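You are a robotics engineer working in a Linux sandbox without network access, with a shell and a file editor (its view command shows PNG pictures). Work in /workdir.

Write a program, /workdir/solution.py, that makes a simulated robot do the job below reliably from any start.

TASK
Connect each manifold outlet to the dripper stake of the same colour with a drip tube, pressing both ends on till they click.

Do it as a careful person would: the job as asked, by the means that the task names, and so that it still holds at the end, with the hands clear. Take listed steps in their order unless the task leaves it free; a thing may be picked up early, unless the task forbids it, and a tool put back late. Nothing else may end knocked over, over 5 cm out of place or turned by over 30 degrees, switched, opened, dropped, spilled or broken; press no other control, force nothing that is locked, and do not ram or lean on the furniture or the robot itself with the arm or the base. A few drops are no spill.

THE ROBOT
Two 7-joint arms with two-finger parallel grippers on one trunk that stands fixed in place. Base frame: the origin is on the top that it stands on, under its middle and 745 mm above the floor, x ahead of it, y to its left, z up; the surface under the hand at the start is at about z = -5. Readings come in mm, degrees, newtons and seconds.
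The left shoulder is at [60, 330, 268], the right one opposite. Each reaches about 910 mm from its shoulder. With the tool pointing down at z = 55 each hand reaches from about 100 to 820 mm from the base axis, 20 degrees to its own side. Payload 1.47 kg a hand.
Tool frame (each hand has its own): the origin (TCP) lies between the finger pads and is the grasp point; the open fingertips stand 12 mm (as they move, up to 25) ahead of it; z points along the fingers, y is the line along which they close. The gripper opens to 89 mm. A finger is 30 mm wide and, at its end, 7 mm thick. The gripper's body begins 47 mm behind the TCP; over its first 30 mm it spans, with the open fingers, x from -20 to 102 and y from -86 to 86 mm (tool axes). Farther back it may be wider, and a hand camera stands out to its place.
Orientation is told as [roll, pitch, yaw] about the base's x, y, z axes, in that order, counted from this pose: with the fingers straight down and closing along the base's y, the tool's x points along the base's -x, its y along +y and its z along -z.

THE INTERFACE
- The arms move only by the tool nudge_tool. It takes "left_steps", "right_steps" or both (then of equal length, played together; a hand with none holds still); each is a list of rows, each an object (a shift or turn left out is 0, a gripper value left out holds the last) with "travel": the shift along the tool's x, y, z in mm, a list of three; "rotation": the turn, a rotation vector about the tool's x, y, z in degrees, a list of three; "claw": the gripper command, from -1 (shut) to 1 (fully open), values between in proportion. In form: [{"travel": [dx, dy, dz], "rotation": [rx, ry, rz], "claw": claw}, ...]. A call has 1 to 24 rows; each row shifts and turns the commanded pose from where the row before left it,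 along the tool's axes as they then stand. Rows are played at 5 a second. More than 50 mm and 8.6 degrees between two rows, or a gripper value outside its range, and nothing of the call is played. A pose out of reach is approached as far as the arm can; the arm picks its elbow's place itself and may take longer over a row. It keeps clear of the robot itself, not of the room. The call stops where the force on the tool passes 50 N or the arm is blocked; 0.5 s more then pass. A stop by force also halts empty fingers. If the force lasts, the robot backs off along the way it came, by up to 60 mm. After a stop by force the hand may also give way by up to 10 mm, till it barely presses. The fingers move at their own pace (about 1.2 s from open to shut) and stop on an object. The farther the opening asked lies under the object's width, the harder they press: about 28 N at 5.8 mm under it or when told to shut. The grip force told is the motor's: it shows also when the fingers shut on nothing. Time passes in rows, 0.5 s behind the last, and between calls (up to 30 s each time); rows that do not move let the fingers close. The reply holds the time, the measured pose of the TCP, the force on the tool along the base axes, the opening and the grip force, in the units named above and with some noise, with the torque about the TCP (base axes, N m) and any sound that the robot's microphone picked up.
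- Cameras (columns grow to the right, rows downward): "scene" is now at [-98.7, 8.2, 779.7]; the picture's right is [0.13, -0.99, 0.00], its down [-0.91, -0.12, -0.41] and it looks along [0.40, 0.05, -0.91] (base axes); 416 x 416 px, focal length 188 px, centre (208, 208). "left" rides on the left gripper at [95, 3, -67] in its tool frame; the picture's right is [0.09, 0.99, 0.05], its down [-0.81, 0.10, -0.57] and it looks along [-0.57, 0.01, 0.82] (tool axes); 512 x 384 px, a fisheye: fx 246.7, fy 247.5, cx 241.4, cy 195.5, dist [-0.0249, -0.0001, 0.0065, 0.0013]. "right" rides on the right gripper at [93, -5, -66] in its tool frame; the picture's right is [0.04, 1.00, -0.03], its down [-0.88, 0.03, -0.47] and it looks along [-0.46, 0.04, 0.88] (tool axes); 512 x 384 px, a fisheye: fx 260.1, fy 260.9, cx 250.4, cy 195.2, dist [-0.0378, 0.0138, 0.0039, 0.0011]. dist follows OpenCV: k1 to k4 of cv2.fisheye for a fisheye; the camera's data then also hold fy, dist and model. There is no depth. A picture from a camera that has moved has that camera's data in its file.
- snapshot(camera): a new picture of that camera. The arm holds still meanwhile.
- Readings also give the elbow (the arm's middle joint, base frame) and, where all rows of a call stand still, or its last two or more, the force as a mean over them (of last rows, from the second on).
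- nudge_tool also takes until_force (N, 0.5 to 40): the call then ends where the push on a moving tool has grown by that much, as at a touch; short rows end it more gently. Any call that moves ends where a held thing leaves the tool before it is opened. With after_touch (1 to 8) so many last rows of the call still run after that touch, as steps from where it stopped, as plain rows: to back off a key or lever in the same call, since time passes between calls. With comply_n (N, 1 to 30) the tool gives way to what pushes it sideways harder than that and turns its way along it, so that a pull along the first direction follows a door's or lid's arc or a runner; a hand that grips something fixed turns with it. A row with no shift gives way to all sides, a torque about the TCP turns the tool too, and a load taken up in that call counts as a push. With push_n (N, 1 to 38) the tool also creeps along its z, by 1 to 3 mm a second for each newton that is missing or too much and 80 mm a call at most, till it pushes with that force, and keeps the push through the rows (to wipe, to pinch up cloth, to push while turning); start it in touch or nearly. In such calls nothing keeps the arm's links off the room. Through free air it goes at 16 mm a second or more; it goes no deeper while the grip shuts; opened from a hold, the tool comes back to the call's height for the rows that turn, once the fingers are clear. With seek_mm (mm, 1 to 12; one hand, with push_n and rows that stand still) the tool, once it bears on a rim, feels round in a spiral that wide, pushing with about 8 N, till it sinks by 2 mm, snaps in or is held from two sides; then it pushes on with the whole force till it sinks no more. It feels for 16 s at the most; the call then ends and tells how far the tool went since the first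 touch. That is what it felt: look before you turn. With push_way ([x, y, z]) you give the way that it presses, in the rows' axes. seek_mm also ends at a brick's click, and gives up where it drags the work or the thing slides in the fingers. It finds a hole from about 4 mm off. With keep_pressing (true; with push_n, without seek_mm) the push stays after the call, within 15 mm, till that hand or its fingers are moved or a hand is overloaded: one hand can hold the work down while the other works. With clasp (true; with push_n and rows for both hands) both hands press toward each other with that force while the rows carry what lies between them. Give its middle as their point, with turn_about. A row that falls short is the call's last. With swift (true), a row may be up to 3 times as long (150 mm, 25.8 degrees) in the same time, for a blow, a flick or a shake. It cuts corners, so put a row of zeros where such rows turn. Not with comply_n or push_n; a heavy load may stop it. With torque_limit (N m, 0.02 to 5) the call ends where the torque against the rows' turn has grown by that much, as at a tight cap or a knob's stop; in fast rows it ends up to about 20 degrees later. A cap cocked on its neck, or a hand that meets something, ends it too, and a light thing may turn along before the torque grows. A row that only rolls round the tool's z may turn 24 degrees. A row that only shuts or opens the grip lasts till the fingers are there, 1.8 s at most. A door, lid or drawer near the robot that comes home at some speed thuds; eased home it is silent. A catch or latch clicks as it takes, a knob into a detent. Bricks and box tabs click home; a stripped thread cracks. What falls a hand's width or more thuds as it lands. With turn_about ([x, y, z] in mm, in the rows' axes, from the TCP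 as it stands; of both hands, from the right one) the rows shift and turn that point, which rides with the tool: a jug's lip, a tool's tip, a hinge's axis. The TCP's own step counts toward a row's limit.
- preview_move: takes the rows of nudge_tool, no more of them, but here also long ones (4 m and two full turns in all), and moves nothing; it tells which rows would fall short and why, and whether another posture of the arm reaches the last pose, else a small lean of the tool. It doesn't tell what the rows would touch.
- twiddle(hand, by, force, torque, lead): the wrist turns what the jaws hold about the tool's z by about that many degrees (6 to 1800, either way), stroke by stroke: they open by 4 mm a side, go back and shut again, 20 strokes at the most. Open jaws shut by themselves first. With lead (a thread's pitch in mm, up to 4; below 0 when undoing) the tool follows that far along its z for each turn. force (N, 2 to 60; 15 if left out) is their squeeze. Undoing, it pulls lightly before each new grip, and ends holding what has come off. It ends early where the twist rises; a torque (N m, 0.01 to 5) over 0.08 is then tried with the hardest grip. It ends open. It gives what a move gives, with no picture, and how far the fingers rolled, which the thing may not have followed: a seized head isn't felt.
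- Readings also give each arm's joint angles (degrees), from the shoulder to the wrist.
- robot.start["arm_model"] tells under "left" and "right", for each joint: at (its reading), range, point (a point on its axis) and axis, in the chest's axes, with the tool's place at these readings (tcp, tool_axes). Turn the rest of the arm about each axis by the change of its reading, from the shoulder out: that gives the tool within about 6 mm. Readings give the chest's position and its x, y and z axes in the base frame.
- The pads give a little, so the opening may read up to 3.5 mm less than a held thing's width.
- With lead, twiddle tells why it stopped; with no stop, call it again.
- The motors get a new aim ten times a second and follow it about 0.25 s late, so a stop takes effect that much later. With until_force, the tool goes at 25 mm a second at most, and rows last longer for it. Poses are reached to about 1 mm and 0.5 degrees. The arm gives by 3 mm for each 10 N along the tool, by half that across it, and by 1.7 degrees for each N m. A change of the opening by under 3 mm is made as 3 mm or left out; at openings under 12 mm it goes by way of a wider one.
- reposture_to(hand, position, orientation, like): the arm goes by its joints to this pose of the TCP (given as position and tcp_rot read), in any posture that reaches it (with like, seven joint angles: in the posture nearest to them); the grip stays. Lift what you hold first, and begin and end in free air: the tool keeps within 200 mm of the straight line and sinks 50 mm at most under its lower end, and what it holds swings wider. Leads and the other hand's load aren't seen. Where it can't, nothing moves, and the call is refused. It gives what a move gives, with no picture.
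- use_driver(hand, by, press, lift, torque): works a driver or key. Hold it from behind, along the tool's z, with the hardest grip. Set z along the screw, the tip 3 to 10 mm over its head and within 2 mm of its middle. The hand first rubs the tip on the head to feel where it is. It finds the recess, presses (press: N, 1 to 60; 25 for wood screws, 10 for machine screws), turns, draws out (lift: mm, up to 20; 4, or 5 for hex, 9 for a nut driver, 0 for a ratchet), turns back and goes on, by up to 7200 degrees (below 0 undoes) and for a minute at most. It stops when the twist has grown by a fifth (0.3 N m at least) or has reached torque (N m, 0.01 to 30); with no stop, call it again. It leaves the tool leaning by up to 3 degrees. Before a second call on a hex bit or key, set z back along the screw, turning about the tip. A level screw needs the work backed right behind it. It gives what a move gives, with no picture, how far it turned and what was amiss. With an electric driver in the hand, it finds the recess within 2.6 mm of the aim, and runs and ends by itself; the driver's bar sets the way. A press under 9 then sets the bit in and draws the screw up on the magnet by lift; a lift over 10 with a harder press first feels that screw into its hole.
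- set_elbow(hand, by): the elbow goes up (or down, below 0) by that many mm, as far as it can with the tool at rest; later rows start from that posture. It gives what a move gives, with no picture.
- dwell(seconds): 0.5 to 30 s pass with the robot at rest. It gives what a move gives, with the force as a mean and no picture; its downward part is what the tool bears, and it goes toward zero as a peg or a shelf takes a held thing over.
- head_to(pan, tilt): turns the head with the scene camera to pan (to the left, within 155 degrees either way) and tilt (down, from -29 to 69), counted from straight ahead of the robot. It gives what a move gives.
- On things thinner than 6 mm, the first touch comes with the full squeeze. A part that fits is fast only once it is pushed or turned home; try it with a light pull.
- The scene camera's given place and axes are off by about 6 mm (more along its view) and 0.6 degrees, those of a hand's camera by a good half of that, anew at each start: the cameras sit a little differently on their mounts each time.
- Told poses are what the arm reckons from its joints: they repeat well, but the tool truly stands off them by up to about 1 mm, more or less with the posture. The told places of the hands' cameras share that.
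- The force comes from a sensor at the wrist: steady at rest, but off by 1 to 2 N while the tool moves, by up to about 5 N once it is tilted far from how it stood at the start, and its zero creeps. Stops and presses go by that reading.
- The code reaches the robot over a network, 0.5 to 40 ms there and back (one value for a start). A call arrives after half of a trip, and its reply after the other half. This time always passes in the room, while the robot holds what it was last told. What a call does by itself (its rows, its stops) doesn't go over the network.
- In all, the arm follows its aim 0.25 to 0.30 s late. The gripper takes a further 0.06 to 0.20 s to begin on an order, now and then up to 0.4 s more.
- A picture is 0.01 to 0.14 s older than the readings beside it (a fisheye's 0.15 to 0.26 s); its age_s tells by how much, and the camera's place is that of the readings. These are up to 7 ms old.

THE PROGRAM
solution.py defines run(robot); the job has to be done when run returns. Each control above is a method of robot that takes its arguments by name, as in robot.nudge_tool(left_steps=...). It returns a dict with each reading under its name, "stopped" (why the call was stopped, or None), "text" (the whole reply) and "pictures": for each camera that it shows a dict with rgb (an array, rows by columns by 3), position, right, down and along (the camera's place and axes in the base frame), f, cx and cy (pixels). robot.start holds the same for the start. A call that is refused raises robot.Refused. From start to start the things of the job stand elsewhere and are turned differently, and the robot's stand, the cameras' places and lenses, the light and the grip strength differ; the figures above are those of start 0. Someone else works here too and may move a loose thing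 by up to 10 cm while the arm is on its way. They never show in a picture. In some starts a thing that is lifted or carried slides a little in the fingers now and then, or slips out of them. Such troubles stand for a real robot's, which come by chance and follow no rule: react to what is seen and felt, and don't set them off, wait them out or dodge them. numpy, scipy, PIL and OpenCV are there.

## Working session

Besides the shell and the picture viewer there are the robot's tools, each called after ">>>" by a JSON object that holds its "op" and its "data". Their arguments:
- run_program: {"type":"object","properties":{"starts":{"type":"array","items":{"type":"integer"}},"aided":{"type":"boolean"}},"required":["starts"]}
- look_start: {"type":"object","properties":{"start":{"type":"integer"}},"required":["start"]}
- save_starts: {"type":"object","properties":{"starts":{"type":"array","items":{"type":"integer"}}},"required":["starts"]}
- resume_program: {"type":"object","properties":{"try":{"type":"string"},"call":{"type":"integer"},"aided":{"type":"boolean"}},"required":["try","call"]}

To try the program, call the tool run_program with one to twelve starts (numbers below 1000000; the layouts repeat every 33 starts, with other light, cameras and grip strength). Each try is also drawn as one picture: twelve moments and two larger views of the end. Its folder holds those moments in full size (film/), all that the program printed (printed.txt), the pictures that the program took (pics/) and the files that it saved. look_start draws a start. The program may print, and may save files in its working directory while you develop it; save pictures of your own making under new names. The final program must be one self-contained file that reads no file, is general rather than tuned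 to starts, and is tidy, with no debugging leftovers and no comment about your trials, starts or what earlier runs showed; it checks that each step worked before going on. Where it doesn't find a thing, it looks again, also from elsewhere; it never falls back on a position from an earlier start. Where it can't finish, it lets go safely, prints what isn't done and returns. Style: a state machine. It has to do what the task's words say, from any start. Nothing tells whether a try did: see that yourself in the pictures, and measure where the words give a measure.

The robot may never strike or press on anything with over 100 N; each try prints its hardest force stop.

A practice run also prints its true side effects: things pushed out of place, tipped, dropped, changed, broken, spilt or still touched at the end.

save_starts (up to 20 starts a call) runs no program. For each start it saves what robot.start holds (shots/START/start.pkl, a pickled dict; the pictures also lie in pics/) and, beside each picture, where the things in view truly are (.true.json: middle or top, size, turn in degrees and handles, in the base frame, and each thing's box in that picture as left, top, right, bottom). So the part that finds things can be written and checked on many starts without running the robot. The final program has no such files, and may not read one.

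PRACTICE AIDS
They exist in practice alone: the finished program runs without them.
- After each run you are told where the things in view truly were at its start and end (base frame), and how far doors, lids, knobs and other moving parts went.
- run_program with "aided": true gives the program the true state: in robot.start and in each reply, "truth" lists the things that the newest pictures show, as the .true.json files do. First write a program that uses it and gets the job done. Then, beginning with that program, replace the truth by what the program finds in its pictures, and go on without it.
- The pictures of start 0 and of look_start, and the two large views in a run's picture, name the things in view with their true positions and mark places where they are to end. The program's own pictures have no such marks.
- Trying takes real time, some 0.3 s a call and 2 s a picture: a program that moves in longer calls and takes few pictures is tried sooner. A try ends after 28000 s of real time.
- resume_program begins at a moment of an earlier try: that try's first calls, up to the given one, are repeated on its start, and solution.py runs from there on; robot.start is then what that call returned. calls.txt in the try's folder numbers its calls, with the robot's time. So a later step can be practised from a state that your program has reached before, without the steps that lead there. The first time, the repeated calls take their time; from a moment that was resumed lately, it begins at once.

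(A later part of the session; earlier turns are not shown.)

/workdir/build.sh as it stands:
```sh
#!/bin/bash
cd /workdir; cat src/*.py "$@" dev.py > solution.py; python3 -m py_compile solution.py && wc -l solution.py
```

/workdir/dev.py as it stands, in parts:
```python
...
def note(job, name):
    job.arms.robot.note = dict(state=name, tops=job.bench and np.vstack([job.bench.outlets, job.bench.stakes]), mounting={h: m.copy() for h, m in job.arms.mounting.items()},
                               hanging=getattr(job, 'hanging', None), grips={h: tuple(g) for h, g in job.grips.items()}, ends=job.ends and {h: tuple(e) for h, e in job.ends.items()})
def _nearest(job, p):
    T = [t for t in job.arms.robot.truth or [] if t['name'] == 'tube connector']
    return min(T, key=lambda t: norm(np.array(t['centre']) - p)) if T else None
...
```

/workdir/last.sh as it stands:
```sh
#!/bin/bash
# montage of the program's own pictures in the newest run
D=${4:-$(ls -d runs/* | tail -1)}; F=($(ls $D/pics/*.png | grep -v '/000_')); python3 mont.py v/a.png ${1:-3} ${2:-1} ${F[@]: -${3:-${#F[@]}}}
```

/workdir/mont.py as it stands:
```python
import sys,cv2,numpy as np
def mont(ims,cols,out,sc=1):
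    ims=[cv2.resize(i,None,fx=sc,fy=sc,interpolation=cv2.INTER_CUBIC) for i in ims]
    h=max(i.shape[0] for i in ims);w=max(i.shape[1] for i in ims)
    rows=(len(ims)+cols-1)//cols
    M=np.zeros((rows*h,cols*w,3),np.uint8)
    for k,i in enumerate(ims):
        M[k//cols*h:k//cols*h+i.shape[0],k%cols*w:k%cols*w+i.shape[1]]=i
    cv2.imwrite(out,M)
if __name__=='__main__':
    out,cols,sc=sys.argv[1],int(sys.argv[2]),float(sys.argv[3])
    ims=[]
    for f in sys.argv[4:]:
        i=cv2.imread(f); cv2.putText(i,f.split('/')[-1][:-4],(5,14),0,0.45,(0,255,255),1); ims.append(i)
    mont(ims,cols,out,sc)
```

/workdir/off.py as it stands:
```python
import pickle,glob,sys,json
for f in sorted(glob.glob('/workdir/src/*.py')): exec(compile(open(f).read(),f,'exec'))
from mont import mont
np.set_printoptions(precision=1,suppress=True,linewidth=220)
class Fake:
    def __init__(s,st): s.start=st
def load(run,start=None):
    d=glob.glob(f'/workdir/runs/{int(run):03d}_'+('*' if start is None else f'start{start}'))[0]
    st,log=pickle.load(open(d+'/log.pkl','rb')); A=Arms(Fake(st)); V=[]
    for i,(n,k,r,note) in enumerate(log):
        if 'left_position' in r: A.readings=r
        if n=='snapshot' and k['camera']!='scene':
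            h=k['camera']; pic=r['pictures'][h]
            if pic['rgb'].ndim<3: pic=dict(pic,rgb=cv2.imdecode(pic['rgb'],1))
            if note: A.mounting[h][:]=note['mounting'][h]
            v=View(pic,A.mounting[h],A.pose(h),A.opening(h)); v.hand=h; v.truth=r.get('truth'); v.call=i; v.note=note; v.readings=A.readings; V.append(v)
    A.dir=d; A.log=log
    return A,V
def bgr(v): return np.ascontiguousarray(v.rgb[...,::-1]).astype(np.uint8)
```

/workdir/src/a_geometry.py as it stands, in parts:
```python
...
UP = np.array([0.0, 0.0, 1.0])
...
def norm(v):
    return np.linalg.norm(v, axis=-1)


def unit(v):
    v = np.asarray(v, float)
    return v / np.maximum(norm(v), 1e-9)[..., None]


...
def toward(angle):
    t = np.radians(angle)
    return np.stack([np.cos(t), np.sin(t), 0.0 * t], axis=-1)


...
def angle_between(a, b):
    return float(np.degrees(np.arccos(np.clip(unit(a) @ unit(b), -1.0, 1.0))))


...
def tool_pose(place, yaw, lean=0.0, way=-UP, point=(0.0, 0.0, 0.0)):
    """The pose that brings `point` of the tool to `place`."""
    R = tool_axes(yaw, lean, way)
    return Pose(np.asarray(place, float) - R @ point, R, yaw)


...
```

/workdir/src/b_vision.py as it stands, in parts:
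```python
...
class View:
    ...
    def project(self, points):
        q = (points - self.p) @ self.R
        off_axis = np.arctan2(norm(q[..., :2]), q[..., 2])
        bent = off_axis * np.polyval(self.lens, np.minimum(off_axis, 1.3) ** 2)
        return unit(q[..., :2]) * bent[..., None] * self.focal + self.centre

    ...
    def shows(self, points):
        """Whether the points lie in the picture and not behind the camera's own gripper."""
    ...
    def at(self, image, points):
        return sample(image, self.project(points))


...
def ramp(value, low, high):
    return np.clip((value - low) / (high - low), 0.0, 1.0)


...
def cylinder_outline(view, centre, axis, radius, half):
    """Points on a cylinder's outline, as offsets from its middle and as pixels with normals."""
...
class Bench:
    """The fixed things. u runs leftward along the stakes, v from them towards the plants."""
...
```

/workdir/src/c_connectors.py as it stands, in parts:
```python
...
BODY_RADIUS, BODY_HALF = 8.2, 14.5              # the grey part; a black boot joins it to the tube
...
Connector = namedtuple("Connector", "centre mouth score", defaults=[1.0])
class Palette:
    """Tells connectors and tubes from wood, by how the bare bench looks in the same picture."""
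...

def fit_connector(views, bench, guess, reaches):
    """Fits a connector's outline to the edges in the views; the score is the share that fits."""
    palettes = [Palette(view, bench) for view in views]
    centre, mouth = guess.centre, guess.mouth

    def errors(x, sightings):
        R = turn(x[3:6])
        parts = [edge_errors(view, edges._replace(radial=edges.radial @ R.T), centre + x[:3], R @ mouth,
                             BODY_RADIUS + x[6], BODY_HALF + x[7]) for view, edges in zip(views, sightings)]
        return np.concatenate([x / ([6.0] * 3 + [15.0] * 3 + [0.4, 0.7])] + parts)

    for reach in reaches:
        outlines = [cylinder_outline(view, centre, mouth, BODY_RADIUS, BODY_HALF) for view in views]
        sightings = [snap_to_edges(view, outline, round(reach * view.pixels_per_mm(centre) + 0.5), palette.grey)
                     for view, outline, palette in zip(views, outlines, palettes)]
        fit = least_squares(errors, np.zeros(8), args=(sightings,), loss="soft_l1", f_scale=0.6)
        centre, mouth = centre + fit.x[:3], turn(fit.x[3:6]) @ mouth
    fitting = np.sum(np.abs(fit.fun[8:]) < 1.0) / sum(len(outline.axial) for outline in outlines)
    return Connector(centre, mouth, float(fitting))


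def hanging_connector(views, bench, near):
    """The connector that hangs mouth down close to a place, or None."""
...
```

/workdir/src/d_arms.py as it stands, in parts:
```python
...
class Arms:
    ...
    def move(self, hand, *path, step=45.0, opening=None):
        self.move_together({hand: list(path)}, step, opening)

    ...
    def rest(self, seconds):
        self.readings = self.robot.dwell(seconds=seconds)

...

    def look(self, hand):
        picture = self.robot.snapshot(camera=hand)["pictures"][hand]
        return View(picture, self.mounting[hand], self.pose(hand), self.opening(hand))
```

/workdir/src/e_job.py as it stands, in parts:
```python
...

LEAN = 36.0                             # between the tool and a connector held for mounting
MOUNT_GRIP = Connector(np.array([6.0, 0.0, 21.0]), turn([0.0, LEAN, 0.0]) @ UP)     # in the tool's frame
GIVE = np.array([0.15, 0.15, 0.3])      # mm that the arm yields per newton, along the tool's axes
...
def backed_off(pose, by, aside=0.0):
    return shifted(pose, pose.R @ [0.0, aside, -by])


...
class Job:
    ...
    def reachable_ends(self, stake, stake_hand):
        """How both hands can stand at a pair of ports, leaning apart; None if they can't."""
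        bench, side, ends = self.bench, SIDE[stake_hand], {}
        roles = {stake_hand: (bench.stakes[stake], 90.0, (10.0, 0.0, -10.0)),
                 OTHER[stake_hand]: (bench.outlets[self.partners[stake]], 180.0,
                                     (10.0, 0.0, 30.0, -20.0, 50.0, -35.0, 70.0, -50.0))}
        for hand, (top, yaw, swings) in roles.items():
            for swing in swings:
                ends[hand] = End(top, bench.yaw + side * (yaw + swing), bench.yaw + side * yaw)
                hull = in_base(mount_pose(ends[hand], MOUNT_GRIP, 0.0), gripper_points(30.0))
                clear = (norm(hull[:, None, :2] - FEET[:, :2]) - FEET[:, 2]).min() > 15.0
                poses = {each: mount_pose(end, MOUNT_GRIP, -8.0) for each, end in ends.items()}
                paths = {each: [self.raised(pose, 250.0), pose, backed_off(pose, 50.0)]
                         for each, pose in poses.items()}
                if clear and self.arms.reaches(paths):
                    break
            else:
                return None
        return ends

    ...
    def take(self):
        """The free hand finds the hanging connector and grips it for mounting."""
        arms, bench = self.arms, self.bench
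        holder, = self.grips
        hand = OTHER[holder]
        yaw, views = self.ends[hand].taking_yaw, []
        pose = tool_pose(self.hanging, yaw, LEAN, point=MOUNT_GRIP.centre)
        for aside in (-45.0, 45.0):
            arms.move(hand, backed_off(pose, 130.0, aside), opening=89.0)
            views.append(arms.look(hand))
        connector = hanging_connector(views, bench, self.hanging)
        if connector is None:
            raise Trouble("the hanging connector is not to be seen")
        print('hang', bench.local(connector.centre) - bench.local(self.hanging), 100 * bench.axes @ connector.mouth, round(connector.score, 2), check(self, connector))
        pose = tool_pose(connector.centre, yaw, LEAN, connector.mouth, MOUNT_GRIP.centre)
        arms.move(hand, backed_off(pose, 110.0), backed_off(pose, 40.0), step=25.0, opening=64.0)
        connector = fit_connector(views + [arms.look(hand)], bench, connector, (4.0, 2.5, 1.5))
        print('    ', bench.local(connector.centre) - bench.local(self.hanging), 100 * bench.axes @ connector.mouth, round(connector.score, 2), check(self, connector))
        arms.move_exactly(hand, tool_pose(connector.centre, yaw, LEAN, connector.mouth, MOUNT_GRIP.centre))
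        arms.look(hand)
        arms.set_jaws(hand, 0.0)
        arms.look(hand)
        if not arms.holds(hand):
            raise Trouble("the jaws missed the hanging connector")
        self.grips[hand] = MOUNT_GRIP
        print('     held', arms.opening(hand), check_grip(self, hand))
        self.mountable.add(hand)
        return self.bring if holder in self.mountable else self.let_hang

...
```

View /workdir/v/a.png

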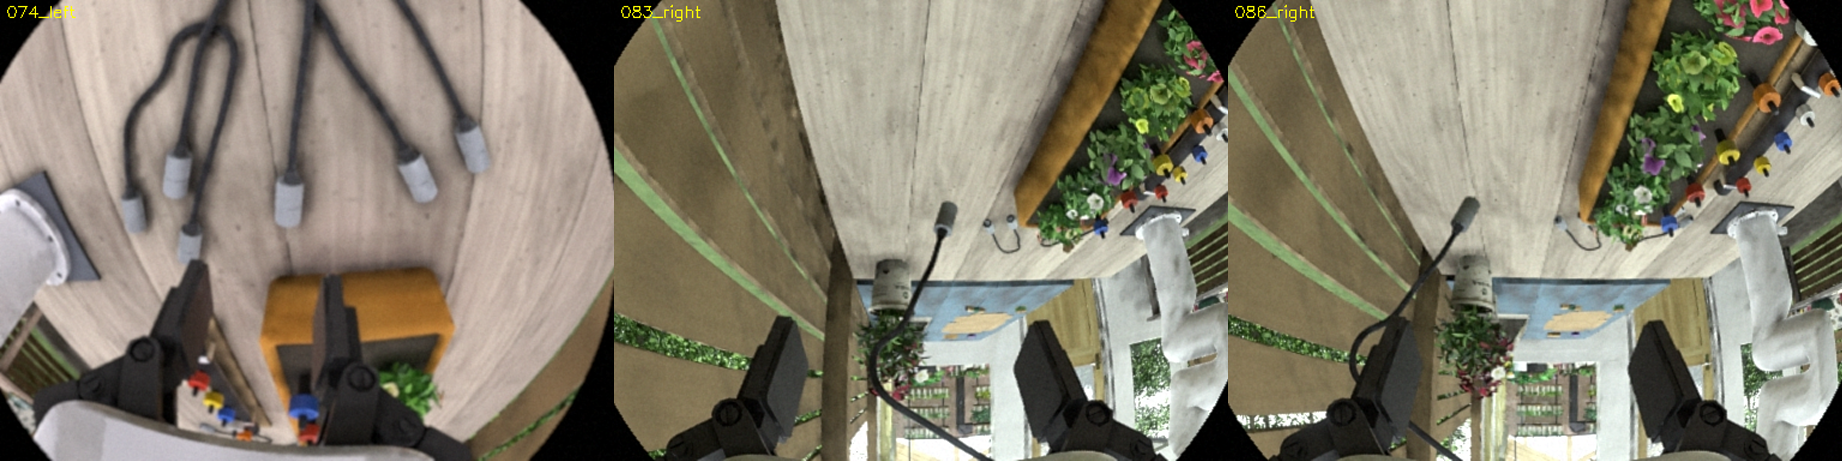

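```bash
cd /workdir && cat > t5.py <<'E'
exec(open('/workdir/off.py').read())
A,V=load(15); ims=[]
for v in V[-2:]:
    B=Bench(v.note['tops']); P=Palette(v,B)
    c=np.array([596,99,133.]); p=v.project(c).round().astype(int)
    ims.append(bgr(v)[p[1]-30:p[1]+40,p[0]-35:p[0]+35]); print(P.wood, v.rgb[p[1],p[0]-12:p[0]+13:2].round().astype(int).tolist())
mont(ims,2,'v/a.png',7)
E
python3 t5.py
```

```text
[184.9 182.1 164.5] [[187, 184, 166], [139, 137, 123], [57, 57, 46], [54, 53, 44], [59, 60, 52], [63, 67, 58], [70, 71, 65], [74, 77, 74], [87, 88, 81], [161, 160, 147], [197, 192, 177], [199, 195, 178], [193, 189, 172]]
[190.6 187.  169.4] [[177, 174, 157], [179, 175, 158], [186, 182, 164], [178, 174, 158], [112, 113, 101], [63, 66, 56], [64, 67, 58], [74, 75, 69], [79, 82, 76], [85, 89, 83], [94, 99, 93], [94, 99, 93], [114, 115, 106]]
```

View /workdir/v/a.png

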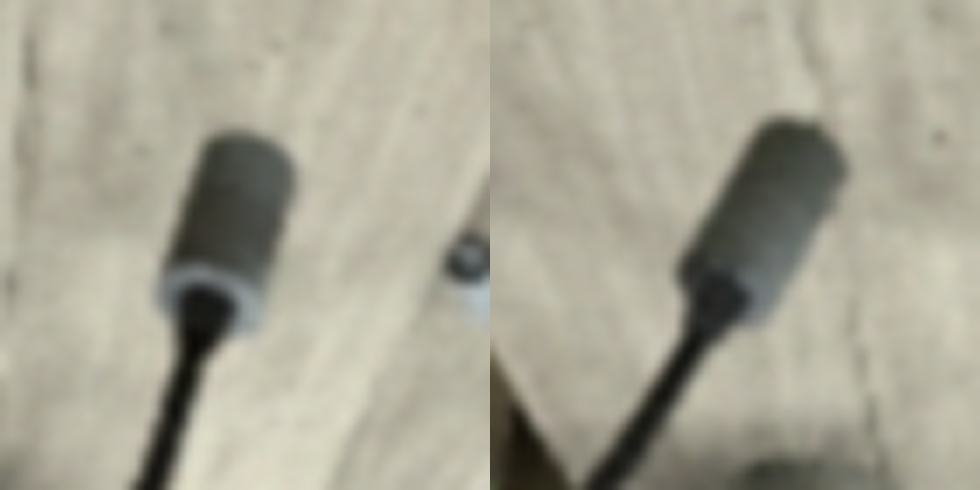

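```bash
cd /workdir && python3 - <<'E'
s=open('src/c_connectors.py').read()
s=s.replace('''    palettes = [Palette(view, bench) for view in views]
    centre, mouth = guess.centre, guess.mouth
''','''    centre, mouth = guess.centre, guess.mouth

    def likeness(view):
        aside = unit(np.cross(centre - view.p, mouth))
        spots = [centre + a * mouth + b * aside for a, b in product((-3, 3, 9), (-4, 0, 4))]
        own = view.at(view.rgb, np.array(spots))
        return lambda rgb: ramp(colour_gap(rgb[..., None, :], own).min(axis=-1), 0.6, 0.2)
''')
s=s.replace('''palette.grey)
                     for view, outline, palette in zip(views, outlines, palettes)]''','''likeness(view))
                     for view, outline in zip(views, outlines)]''')
s=s.replace('''def fit_connector''','''def colour_gap(a, b):
    """How unlike two colours are; a change of hue counts for more than one of shade."""
    ratio = np.log((a + 10.0) / (b + 10.0))
    shade = ratio.mean(axis=-1, keepdims=True)
    return np.hypot(shade[..., 0], 3.0 * norm(ratio - shade))


def fit_connector''')
open('src/c_connectors.py','w').write(s)
s=open('src/e_job.py').read()
s=s.replace('''        pose = tool_pose(self.hanging, yaw, LEAN, point=MOUNT_GRIP.centre)
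        for aside in (-45.0, 45.0):
            arms.move(hand, backed_off(pose, 130.0, aside), opening=89.0)
            views.append(arms.look(hand))
        connector = hanging_connector(views, bench, self.hanging)
''','''        pose = tool_pose(self.hanging + 80.0 * toward(yaw) + 110.0 * UP, yaw, 10.0)
        for aside in (-60.0, 60.0):
            arms.move(hand, backed_off(pose, 0.0, aside), opening=89.0)
            if aside < 0 and not self.tries['x'] > 1:
                self.tries['x'] += 1
                for _ in range(7):
                    arms.look(hand); print(_nearest(self, self.hanging)['centre'], end=' '); arms.rest(0.6)
            views.append(arms.look(hand))
        t = _nearest(self, self.hanging); m = -UP + (0.0 if holder in self.mountable else 0.4) * toward(self.ends[holder].taking_yaw)
        connector = fit_connector(views, bench, Connector(np.array(t['centre']) + 4 * unit(m), unit(m)), (5.0, 4.0, 2.5, 1.5))
''')
open('src/e_job.py','w').write(s)
E
./build.sh
```

```text
1021 solution.py
```

>>> {"op": "run_program", "data": {"starts": [0], "aided": true}}

```text
start 0: the program crashed; ended at 122 s after 123 calls; force stops 0; side effects: drip tube a is still touched; drip tube is still touched; picture: runs/016_start0/film.png
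truly, at the start (base frame, mm): drip tube middle [296.0, 395.0, -1.0]; tube connector middle [236.0, 340.0, 3.0], turned 162.0 degrees; tube connector middle [275.0, 305.0, 3.0], turned 150.0 degrees; drip tube middle [353.0, 426.0, 2.0]; tube connector middle [287.0, 363.0, 4.0], turned -43.0 degrees; tube connector middle [357.0, 331.0, 3.0], turned -13.0 degrees; drip tube middle [423.0, 426.0, -1.0]; tube connector middle [439.0, 339.0, 3.0], turned 129.0 degrees; tube connector middle [479.0, 358.0, 3.0], turned 65.0 degrees; drip tube middle [171.0, -215.0, -1.0]; tube connector middle [97.0, -169.0, 3.0], turned -144.0 degrees; tube connector middle [160.0, -122.0, 3.0], turned 0.0 degrees; drip tube middle [255.0, -307.0, -1.0]; tube connector middle [288.0, -222.0, 3.0], turned 140.0 degrees; tube connector middle [336.0, -266.0, 3.0], turned -42.0 degrees
truly, at the end (base frame, mm): drip tube middle [519.0, 69.0, 292.0]; tube connector middle [585.0, 61.0, 285.0], turned 75.0 degrees; tube connector middle [550.0, 68.0, 179.0], turned 79.0 degrees; drip tube middle [423.0, 426.0, -1.0]; tube connector middle [439.0, 339.0, 3.0], turned -153.0 degrees; tube connector middle [479.0, 358.0, 3.0], turned 34.0 degrees; drip tube middle [171.0, -215.0, -1.0]; tube connector middle [97.0, -169.0, 3.0], turned -144.0 degrees; tube connector middle [160.0, -122.0, 3.0], turned 0.0 degrees; drip tube middle [255.0, -307.0, -1.0]; tube connector middle [336.0, -266.0, 3.0], turned -42.0 degrees
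ports [5, 5] 0.49 0.077 [2 0 1 4 3] [345.1  49.5  -7.6]
{(0, 'left'): [100, 190], (0, 'right'): [100, 190], (1, 'left'): [100, 190], (1, 'right'): [100, 160], (2, 'left'): [100, 190], (2, 'right'): [100, 190], (3, 'left'): [100, 190], (3, 'right'): [100, 190], (4, 'left'): [100, 190], (4, 'right'): [100, 190]}
seen 9 picks 230
pick left [356.  327.3   2.6] 73 (0.0, 38.0) 51 err[ 0.2  0.2 -0.4] dtilt 0
  touch 2.9 opening 16.8
[596.0, 100.0, 134.0] [596.0, 100.0, 134.0] [596.0, 100.0, 134.0] [596.0, 100.0, 134.0] [596.0, 100.0, 134.0] [596.0, 100.0, 134.0] [596.0, 100.0, 134.0] hang [37.1  7.2 -9. ] [ 23.3 -27.9 -93.1] 0.85 err[-0.5 -4.3  3.1] dtilt 1
     [ 39.    7.1 -11.4] [ 28.7 -26.1 -92.2] 0.8 err[-0.6 -2.5  0.7] dtilt 3
     held 16.8 n,y,m[-1.9 -0.6  1.3] tilt 23/20
[522.0, 71.0, 173.0] [522.0, 71.0, 173.0] [522.0, 71.0, 173.0] [522.0, 71.0, 173.0] [522.0, 71.0, 173.0] [522.0, 71.0, 173.0] [522.0, 71.0, 173.0] hang [  9.8   6.6 -22.6] [ -2.4  25.5 -96.7] 0.74 err[-0.2  1.6  0.7] dtilt -2
     [  9.4   6.8 -22.5] [ -1.9  22.7 -97.4] 0.66 err[0.1 1.1 0.8] dtilt -4
calls 123 real 130 cpu 5
Traceback (most recent call last):
  File "solution.py", line 1019, in run
    try: _run(rec)
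         ~~~~^^^^^
  File "solution.py", line 983, in run
    Job(robot).run()
    ~~~~~~~~~~~~~~^^
  File "solution.py", line 691, in run
    state = state()
  File "solution.py", line 883, in take
    raise Trouble("the jaws missed the hanging connector")
<run_path>.Trouble: the jaws missed the hanging connector
```

```bash
cd /workdir && F=($(ls runs/016*/pics/*.png)); n=${#F[@]}; python3 mont.py v/a.png 4 0.95 ${F[@]: -17:5} ${F[@]: -5:5} runs/016*/film/*11* ; ls runs/016*/film; tail -12 runs/016*/calls.txt | cut -c1-250
```

```text
00_0s.png
01_15s.png
02_22s.png
03_36s.png
04_51s.png
05_66s.png
06_72s.png
07_83s.png
08_94s.png
09_108s.png
10_114s.png
11_122s.png
112 114.5 s dwell
113 114.5 s snapshot
114 115.6 s nudge_tool
115 115.6 s snapshot
116 118.0 s nudge_tool
117 118.0 s snapshot
118 119.4 s nudge_tool
119 120.1 s nudge_tool
120 120.8 s nudge_tool
121 120.8 s snapshot
122 122.4 s nudge_tool
123 122.4 s snapshot
```

View /workdir/v/a.png

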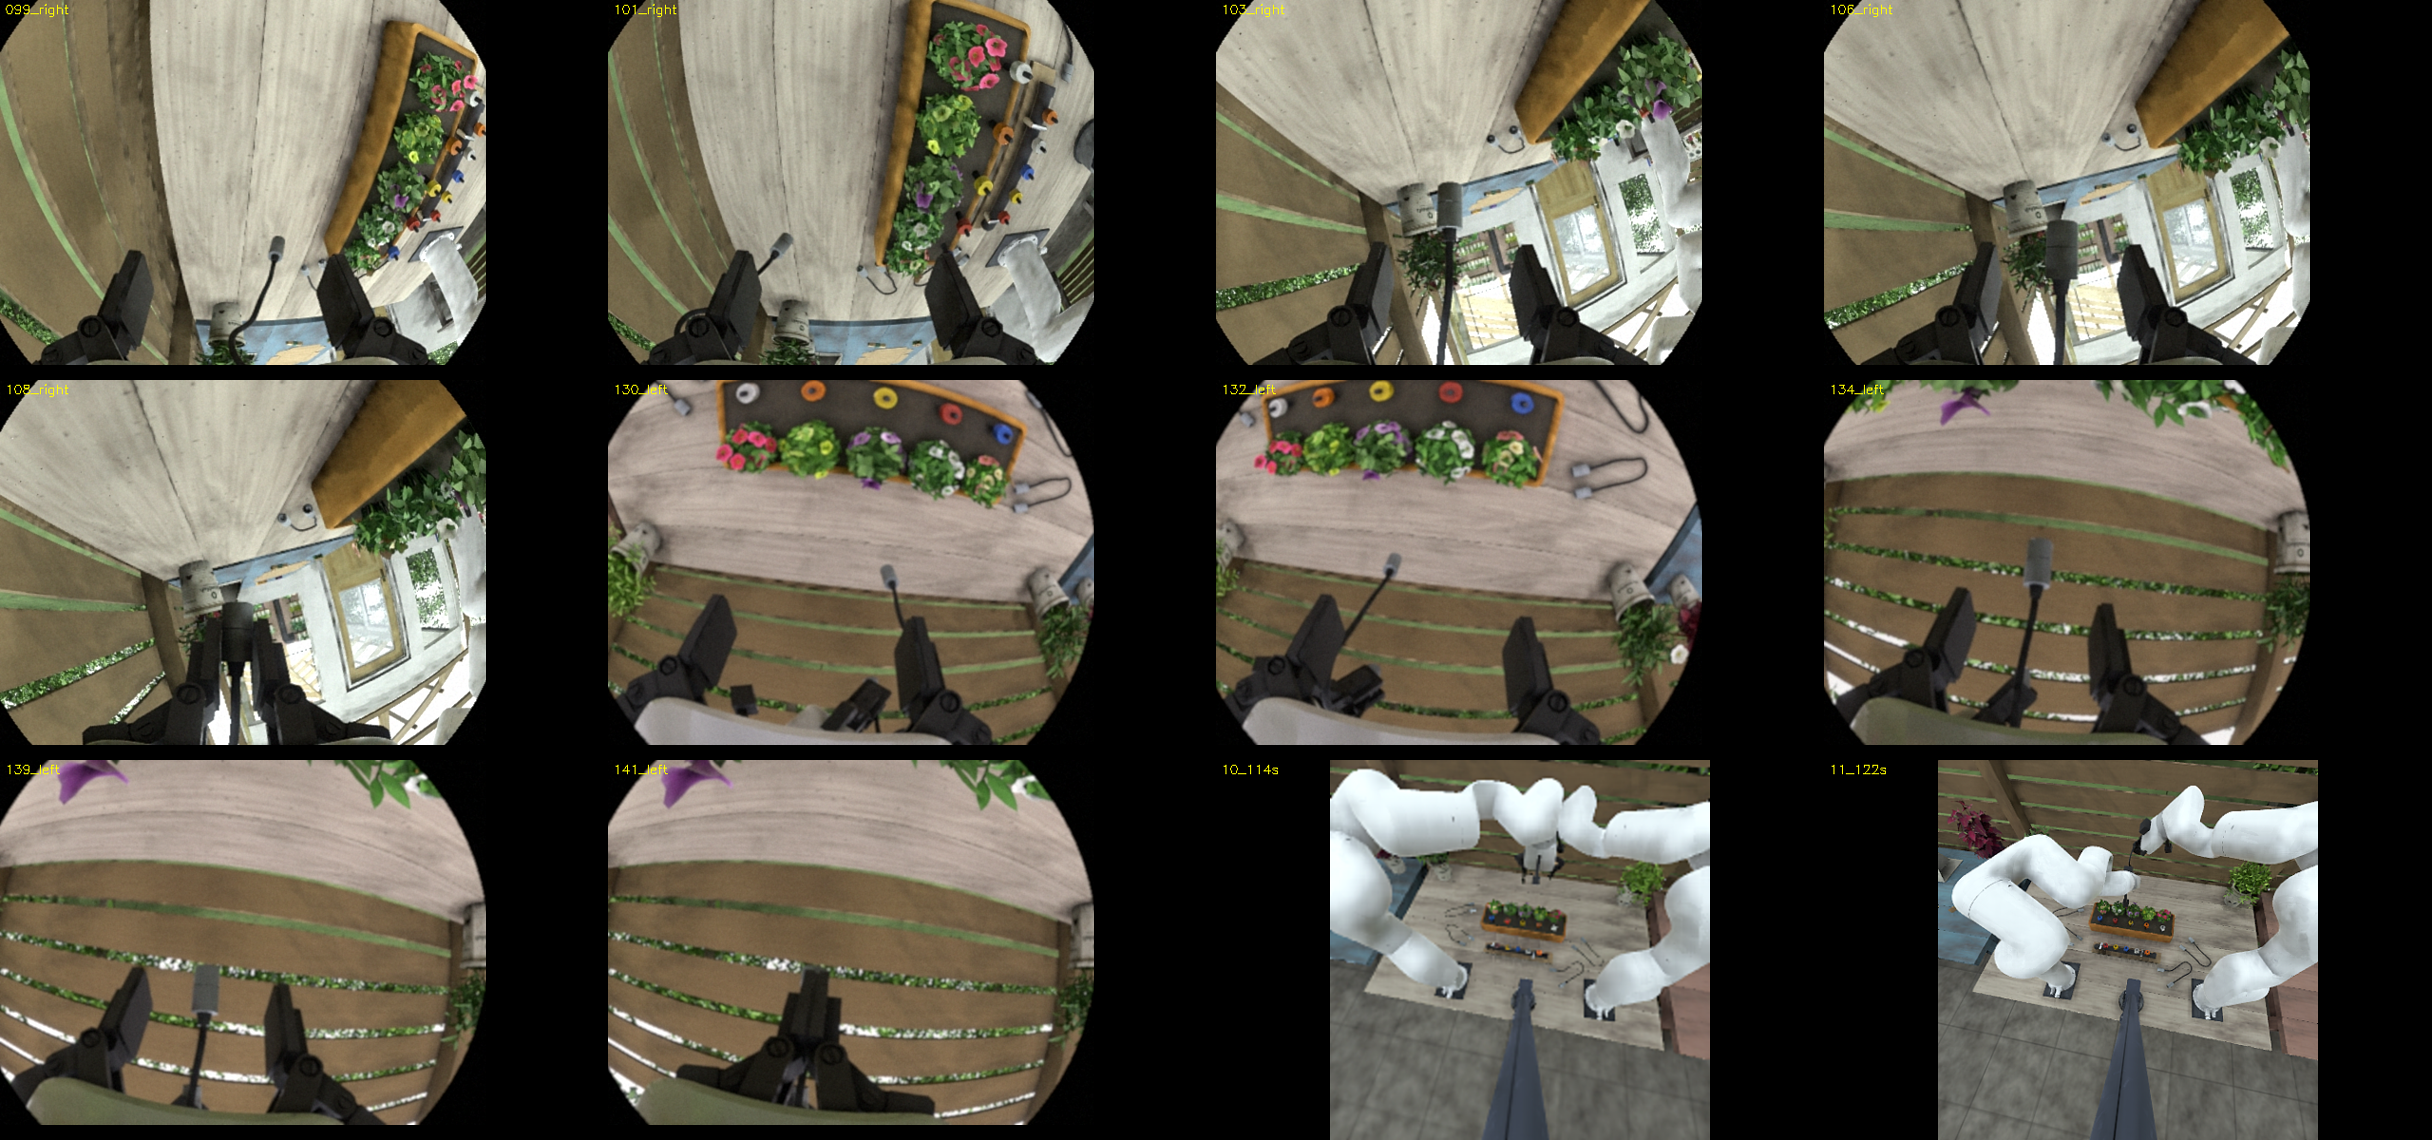

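```bash
cd /workdir && cat > t5.py <<'E'
exec(open('/workdir/off.py').read())
A,V=load(16)
T=[v for v in V if v.note['state']=='take']
for G in (T[:8],T[12:20]):
    g=[cv2.cvtColor(v.rgb,cv2.COLOR_RGB2GRAY)[20:230,100:420] for v in G]
    print([np.round(cv2.phaseCorrelate(x,g[-1])[0],2).tolist() for x in g[:4]], [np.round(v.told_p-G[-1].told_p,2).tolist() for v in G[:3]], A.log[G[0].call][2]['pictures'][G[0].hand].get('age_s'))
print(A.log[G[0].call][2]['text'][:600])
E
python3 t5.py
```

```text
[[3.58, -1.51], [0.01, 0.01], [0.02, 0.02], [-0.0, 0.02]] [[0.3, 0.2, -0.2], [0.0, 0.0, 0.0], [0.0, 0.0, -0.1]] 0.242
[[0.69, -0.95], [0.03, 0.04], [0.0, 0.01], [-0.02, 0.0]] [[0.1, 0.4, 0.2], [0.0, 0.1, 0.0], [0.1, 0.0, 0.0]] 0.219
taken
```

```bash
cd /workdir && python3 - <<'E'
s=open('src/d_arms.py').read()
s=s.replace('''    def look(self, hand):
''','''    def look(self, hand):
        self.rest(0.5)                  # a picture is older than the pose that comes with it
''')
open('src/d_arms.py','w').write(s)
s=open('src/e_job.py').read()
s=s.replace('''            if aside < 0 and not self.tries['x'] > 1:
                self.tries['x'] += 1
                for _ in range(7):
                    arms.look(hand); print(_nearest(self, self.hanging)['centre'], end=' '); arms.rest(0.6)
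''','')
s=s.replace('LEAN = 36.0','LEAN = 45.0').replace('[6.0, 0.0, 21.0]','[7.0, 0.0, 20.5]').replace('(10.0, 0.0, -10.0)','(18.0, 12.0, 28.0)')
s=s.replace('self.hanging + 80.0 * toward(yaw) + 110.0 * UP, yaw, 10.0','self.hanging + 60.0 * toward(yaw) + 130.0 * UP, yaw, 25.0')
open('src/e_job.py','w').write(s)
E
./build.sh
```

```text
1018 solution.py
```

>>> {"op": "run_program", "data": {"starts": [0], "aided": true}}

```text
start 0: the program crashed; ended at 152 s after 136 calls; force stops 0; side effects: drip tube a is still touched; drip tube b is still touched; picture: runs/017_start0/film.png
truly, at the start (base frame, mm): drip tube middle [296.0, 395.0, -1.0]; tube connector middle [236.0, 340.0, 3.0], turned 162.0 degrees; tube connector middle [275.0, 305.0, 3.0], turned 150.0 degrees; drip tube middle [353.0, 426.0, 2.0]; tube connector middle [287.0, 363.0, 4.0], turned -43.0 degrees; tube connector middle [357.0, 331.0, 3.0], turned -13.0 degrees; drip tube middle [423.0, 426.0, -1.0]; tube connector middle [439.0, 339.0, 3.0], turned 129.0 degrees; tube connector middle [479.0, 358.0, 3.0], turned 65.0 degrees; drip tube middle [171.0, -215.0, -1.0]; tube connector middle [97.0, -169.0, 3.0], turned -144.0 degrees; tube connector middle [160.0, -122.0, 3.0], turned 0.0 degrees; drip tube middle [255.0, -307.0, -1.0]; tube connector middle [288.0, -222.0, 3.0], turned 140.0 degrees; tube connector middle [336.0, -266.0, 3.0], turned -42.0 degrees
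truly, at the end (base frame, mm): drip tube middle [297.0, 395.0, -1.0]; tube connector middle [236.0, 340.0, 3.0], turned -17.0 degrees; tube connector middle [275.0, 305.0, 3.0], turned 44.0 degrees; drip tube middle [272.0, 76.0, 179.0]; tube connector middle [344.0, 50.0, 128.0], turned 63.0 degrees; tube connector middle [229.0, 105.0, 75.0], turned 77.0 degrees; drip tube middle [423.0, 426.0, -1.0]; tube connector middle [439.0, 339.0, 3.0], turned 41.0 degrees; tube connector middle [479.0, 358.0, 3.0], turned 34.0 degrees; drip tube middle [171.0, -215.0, -1.0]; tube connector middle [97.0, -169.0, 3.0], turned -144.0 degrees; tube connector middle [160.0, -122.0, 3.0], turned 0.0 degrees; drip tube middle [255.0, -307.0, -1.0]; tube connector middle [288.0, -222.0, 3.0], turned 140.0 degrees; tube connector middle [336.0, -266.0, 3.0], turned -42.0 degrees
ports [5, 5] 0.35 0.078 [2 0 1 4 3] [344.   49.6  -6.6]
{(0, 'left'): [108, 180], (0, 'right'): [108, 190], (1, 'left'): [108, 190], (1, 'right'): [108, 160], (2, 'left'): [108, 190], (2, 'right'): [108, 190], (3, 'left'): [108, 190], (3, 'right'): [108, 180], (4, 'left'): [108, 210], (4, 'right'): [108, 190]}
seen 9 picks 230
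pick left [355.4 325.7   3.6] 74 (0.0, 38.0) 51 err[-0.4 -1.4  0.6] dtilt 0
  touch 2.0 opening 16.8
hang [39.4  6.8 -9.6] [ 13.5 -30.4 -94.3] 0.85 err[ 0.2  0.5 -0.5] dtilt -1
     [38.9  6.5 -9.3] [ 15.6 -29.7 -94.2] 0.85 err[-0.  -1.1 -0.1] dtilt -0
     held 16.8 n,y,m[-1.2  0.   0.1] tilt 20/20
hang [  6.6   2.9 -16.4] [ -4.5   2.7 -99.9] 0.56 err[-3.3  1.6  8. ] dtilt -14
     [  6.5   3.3 -17.1] [ -6.4  12.6 -99. ] 0.38 err[-2.2  9.6  7.2] dtilt -9
     held 17.2 n,y,m[-2.3 -0.6  8.4] tilt 8/18
grips ['n,y,m[-2.3 -0.6  8.4] tilt 8/18', 'n,y,m[-1.  -0.8  0.2] tilt 19/19']
over left n,y,m[-2.6 -0.2  8.4] tilt 1/10
over right n,y,m[-0.6 -0.3  0.7] tilt 0/1
seat left 22.2 14.4 [-1.4  0.8] [ -2.9  -3.7 -13.6]
calls 136 real 203 cpu 5
Traceback (most recent call last):
  File "solution.py", line 1016, in run
    try: _run(rec)
         ~~~~^^^^^
  File "solution.py", line 980, in run
    Job(robot).run()
    ~~~~~~~~~~~~~~^^
  File "solution.py", line 692, in run
    state = state()
  File "solution.py", line 940, in seat
    raise Trouble("the connector did not find its barb")
<run_path>.Trouble: the connector did not find its barb
```

```bash
cd /workdir && ./last.sh 4 0.95 11; python3 - <<'E'
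exec(open('/workdir/off.py').read())
A,V=load(17)
for n,k,r,note in A.log[-3:]: print(n,{a:b for a,b in r.items() if a in('stopped','left_ft_force','left_position','heard') or 'went' in a})
E
```

```text
dwell {'stopped': None, 'left_position': [219.8, 106.7, 105.7], 'left_ft_force': [3.0, 2.4, 13.3]}
nudge_tool {'stopped': "stopped in row 2 (left hand): the force on the tool changed by as much as was asked; the commanded pose now lies on the row's line, as far along as the tool got", 'left_position': [219.5, 106.7, 105.5], 'left_ft_force': [0.7, 0.3, 1.1]}
nudge_tool {'stopped': 'stopped in row 2 (left hand): it sank and bears again, or is held from two sides; the commanded pose is now the measured one', 'left_position': [218.4, 107.5, 97.8], 'left_ft_force': [0.1, -1.3, -0.3], 'the left tool went since the first touch': [-1.4, 1.0, -7.5]}
```

View /workdir/v/a.png

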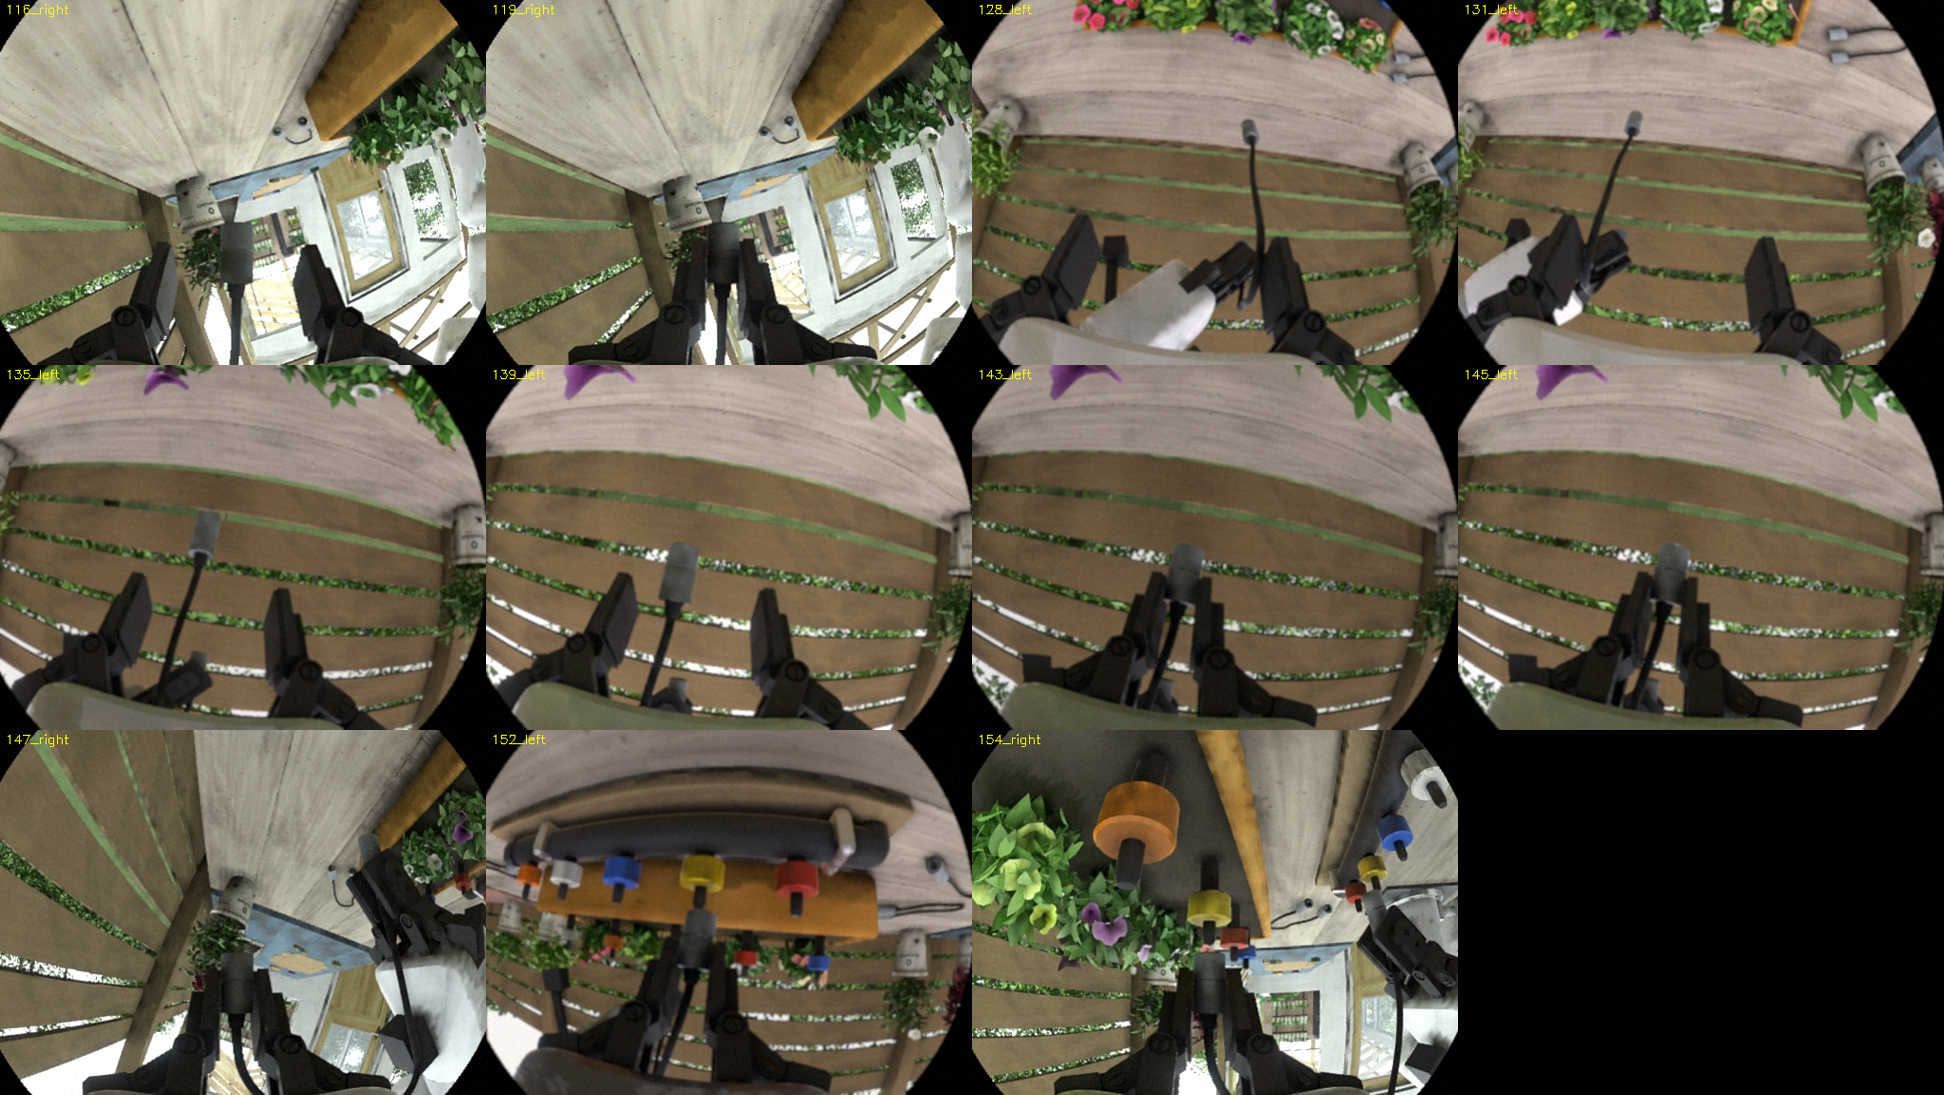

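```bash
cd /workdir && python3 - <<'E'
s=open('src/c_connectors.py').read()
s=s[:s.index('def fit_connector')]+'''def connector_match(view, centres, mouths, slack):
    """How well a picture shows a connector in each of these poses, to within `slack`; 0 to 1."""
    to_eye = view.p - centres
    aside = unit(np.cross(mouths, to_eye))
    front = np.cross(aside, mouths) * -np.sign(np.sum(to_eye * mouths, axis=-1, keepdims=True))

    def colours(along, across, radius=0.0):
        spots = [[centres + a * mouths + b * aside + np.sqrt(max(radius ** 2 - b ** 2, 0.0)) * front
                  for b in across] for a in along]
        return view.at(view.rgb, np.array(spots))

    def edge(inside, outside):
        gap = colour_gap(inside, outside)
        return (gap ** 2 / (gap ** 2 + 0.22 ** 2)).mean(axis=(0, 1))

    along, sides = (-10.0, -3.5, 3.5, 10.0), np.array([-1.0, 1.0])
    body = colours(along, sides * (BODY_RADIUS - slack), BODY_RADIUS)
    flanks = edge(body, colours(along, sides * (BODY_RADIUS + slack)))
    plain = ramp(colour_gap(body[1:], body[:-1]).mean(axis=(0, 1)), 0.45, 0.08)
    lip = colours((BODY_HALF - slack - 6.0, BODY_HALF - slack, BODY_HALF + slack), (-4.0, 4.0), BODY_RADIUS)
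    end = edge(lip[1:2], lip[2:]) * (1.0 - edge(lip[:1], lip[1:2]))
    tail = colours((-19.0, -25.0, -31.0), (-7.5, 0.0, 7.5)).sum(axis=-1)
    black = ramp(tail[:, 1] / (tail[:, ::2].min(axis=1) + 1.0), 1.0, 0.55).mean(axis=0)
    return flanks ** 2 * plain * (0.25 + 0.75 * end) * (0.25 + 0.75 * black)


def fit_connector(views, guess, spread):
    """Closes in on the pose that matches all views, from a guess within about `spread`."""
    draws = np.random.default_rng(0).normal(size=(700, 6))
    mean, scatter = np.r_[guess.centre, 25.0 * guess.mouth], spread * np.eye(6)
    for slack in np.geomspace(min(spread, 3.0), 1.2, 7):
        poses = mean + np.vstack([draws, -draws]) @ scatter.T
        match = np.prod([connector_match(view, poses[:, :3], unit(poses[:, 3:]), slack) for view in views], axis=0)
        best = poses[np.argsort(-match)[:60]]
        mean, scatter = best.mean(axis=0), np.linalg.cholesky(1.5 * np.cov(best.T) + 0.04 * np.eye(6))
    return Connector(mean[:3], unit(mean[3:]), float(match.max() ** (1 / len(views))))


def hanging_connector(views, near):
    """The best match for a connector that hangs mouth down close to a place."""
    ticks = np.arange(-84.0, 85.0, 3.5)
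    places = near + np.stack(np.meshgrid(ticks, ticks, ticks[7:-7]), axis=-1).reshape(-1, 3)
    blob = np.ones(len(places))
    for view in views:
        aside = unit(np.cross(UP, view.p - near))
        ring = toward(np.arange(-120.0, 121.0, 60.0))[:, :2] @ [unit(np.cross(aside, view.p - near)), aside]
        middle = view.at(view.rgb, places)
        inside = colour_gap(view.at(view.rgb, places + 4.0 * ring[:, None]), middle)
        outside = colour_gap(view.at(view.rgb, places + 21.0 * ring[:, None]), middle)
        blob *= ramp(outside - 1.5 * inside.mean(axis=0), -0.1, 0.3).mean(axis=0) * view.shows(places)
    places = places[np.argsort(-blob)[:1200]]
    mouths = unit([(x, y, -1.0) for x, y in product(np.linspace(-0.6, 0.6, 5), repeat=2)])
    places, mouths = np.repeat(places, len(mouths), axis=0), np.tile(mouths, (len(places), 1))
    best = np.argmax(np.prod([connector_match(view, places, mouths, 3.5) for view in views], axis=0))
    return fit_connector(views, Connector(places[best], mouths[best]), 3.0)


'''
open('src/c_connectors.py','w').write(s)
E
cat >> off.py <<'E'
def crop(v,c,half=40,txt=None):
    p=v.project(c.centre).round().astype(int); k=160/(2*half)*1.5
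    im=cv2.copyMakeBorder(bgr(v),100,100,100,100,0)[p[1]+100-half:p[1]+100+half,p[0]+100-half:p[0]+100+half]
    im=cv2.resize(im,None,fx=k,fy=k,interpolation=cv2.INTER_CUBIC)
    for q in cylinder_outline(v,c.centre,c.mouth,BODY_RADIUS,BODY_HALF).pixels:
        cv2.circle(im,tuple(np.round((q-p+half+.5)*k-.5).astype(int)),1,(0,0,255),-1)
    if txt: cv2.putText(im,txt,(2,12),0,0.42,(0,255,255),1)
    return im
def tnear(v,p):
    T=[t for t in v.truth or [] if t['name']=='tube connector']
    return min(T,key=lambda t:norm(np.array(t['centre'])-p)) if T else None
def groups(V,state):
    G=[];last=None
    for v in V:
        if v.note['state']==state:
            if v.note is not last: G.append([])
            G[-1].append(v)
        last=v.note
    return G
E
cat > t6.py <<'E'
exec(open('/workdir/off.py').read())
import time
ims=[]
for r in [15,16,17]:
    A,V=load(r)
    for G in groups(V,'take'):
        t0=time.time(); c=hanging_connector(G[:2],G[0].note['hanging']); t=tnear(G[0],G[0].note['hanging'])
        s=f"{r} {time.time()-t0:.1f}s"
        for n in range(2,min(len(G),4)+1):
            if n>2: c=fit_connector(G[:n],c,2.)
            s+=f" | {c.score:.2f} {c.centre-4*c.mouth-t['centre']} {angle_between(c.mouth,-UP)-t.get('tilt',0):.0f}"
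        print(s); ims+=[crop(G[min(i,len(G)-1)],c,txt='%.2f'%connector_match(G[min(i,len(G)-1)],c.centre,c.mouth,1.5)) for i in range(4)]
mont(ims,8,'v/a.png')
E
python3 t6.py
```

```text
15 0.7s | 0.35 [  1.8  20.9 -11.8] 3
16 0.6s | 0.04 [ 3.1 -0.7  5.9] -1 | 0.07 [ 1.8 -8.8  5.4] 11 | 0.09 [  2.4 -12.8   8.5] 13
16 0.5s | 0.13 [ 29.2  10.6 -21.9] 7 | 0.16 [ 22.    8.8 -14.6] 5 | 0.17 [15.1  6.8 -7.8] 0
17 0.6s | 0.35 [0.9 0.9 2.4] -0 | 0.37 [0.4 1.  2. ] 1 | 0.36 [0.4 0.8 2.1] -1
17 0.6s | 0.18 [ 16.4   4.2 -10.8] -11 | 0.05 [ 16.1   3.6 -10. ] -14 | 0.09 [10.5  1.6 -1.3] -11
```

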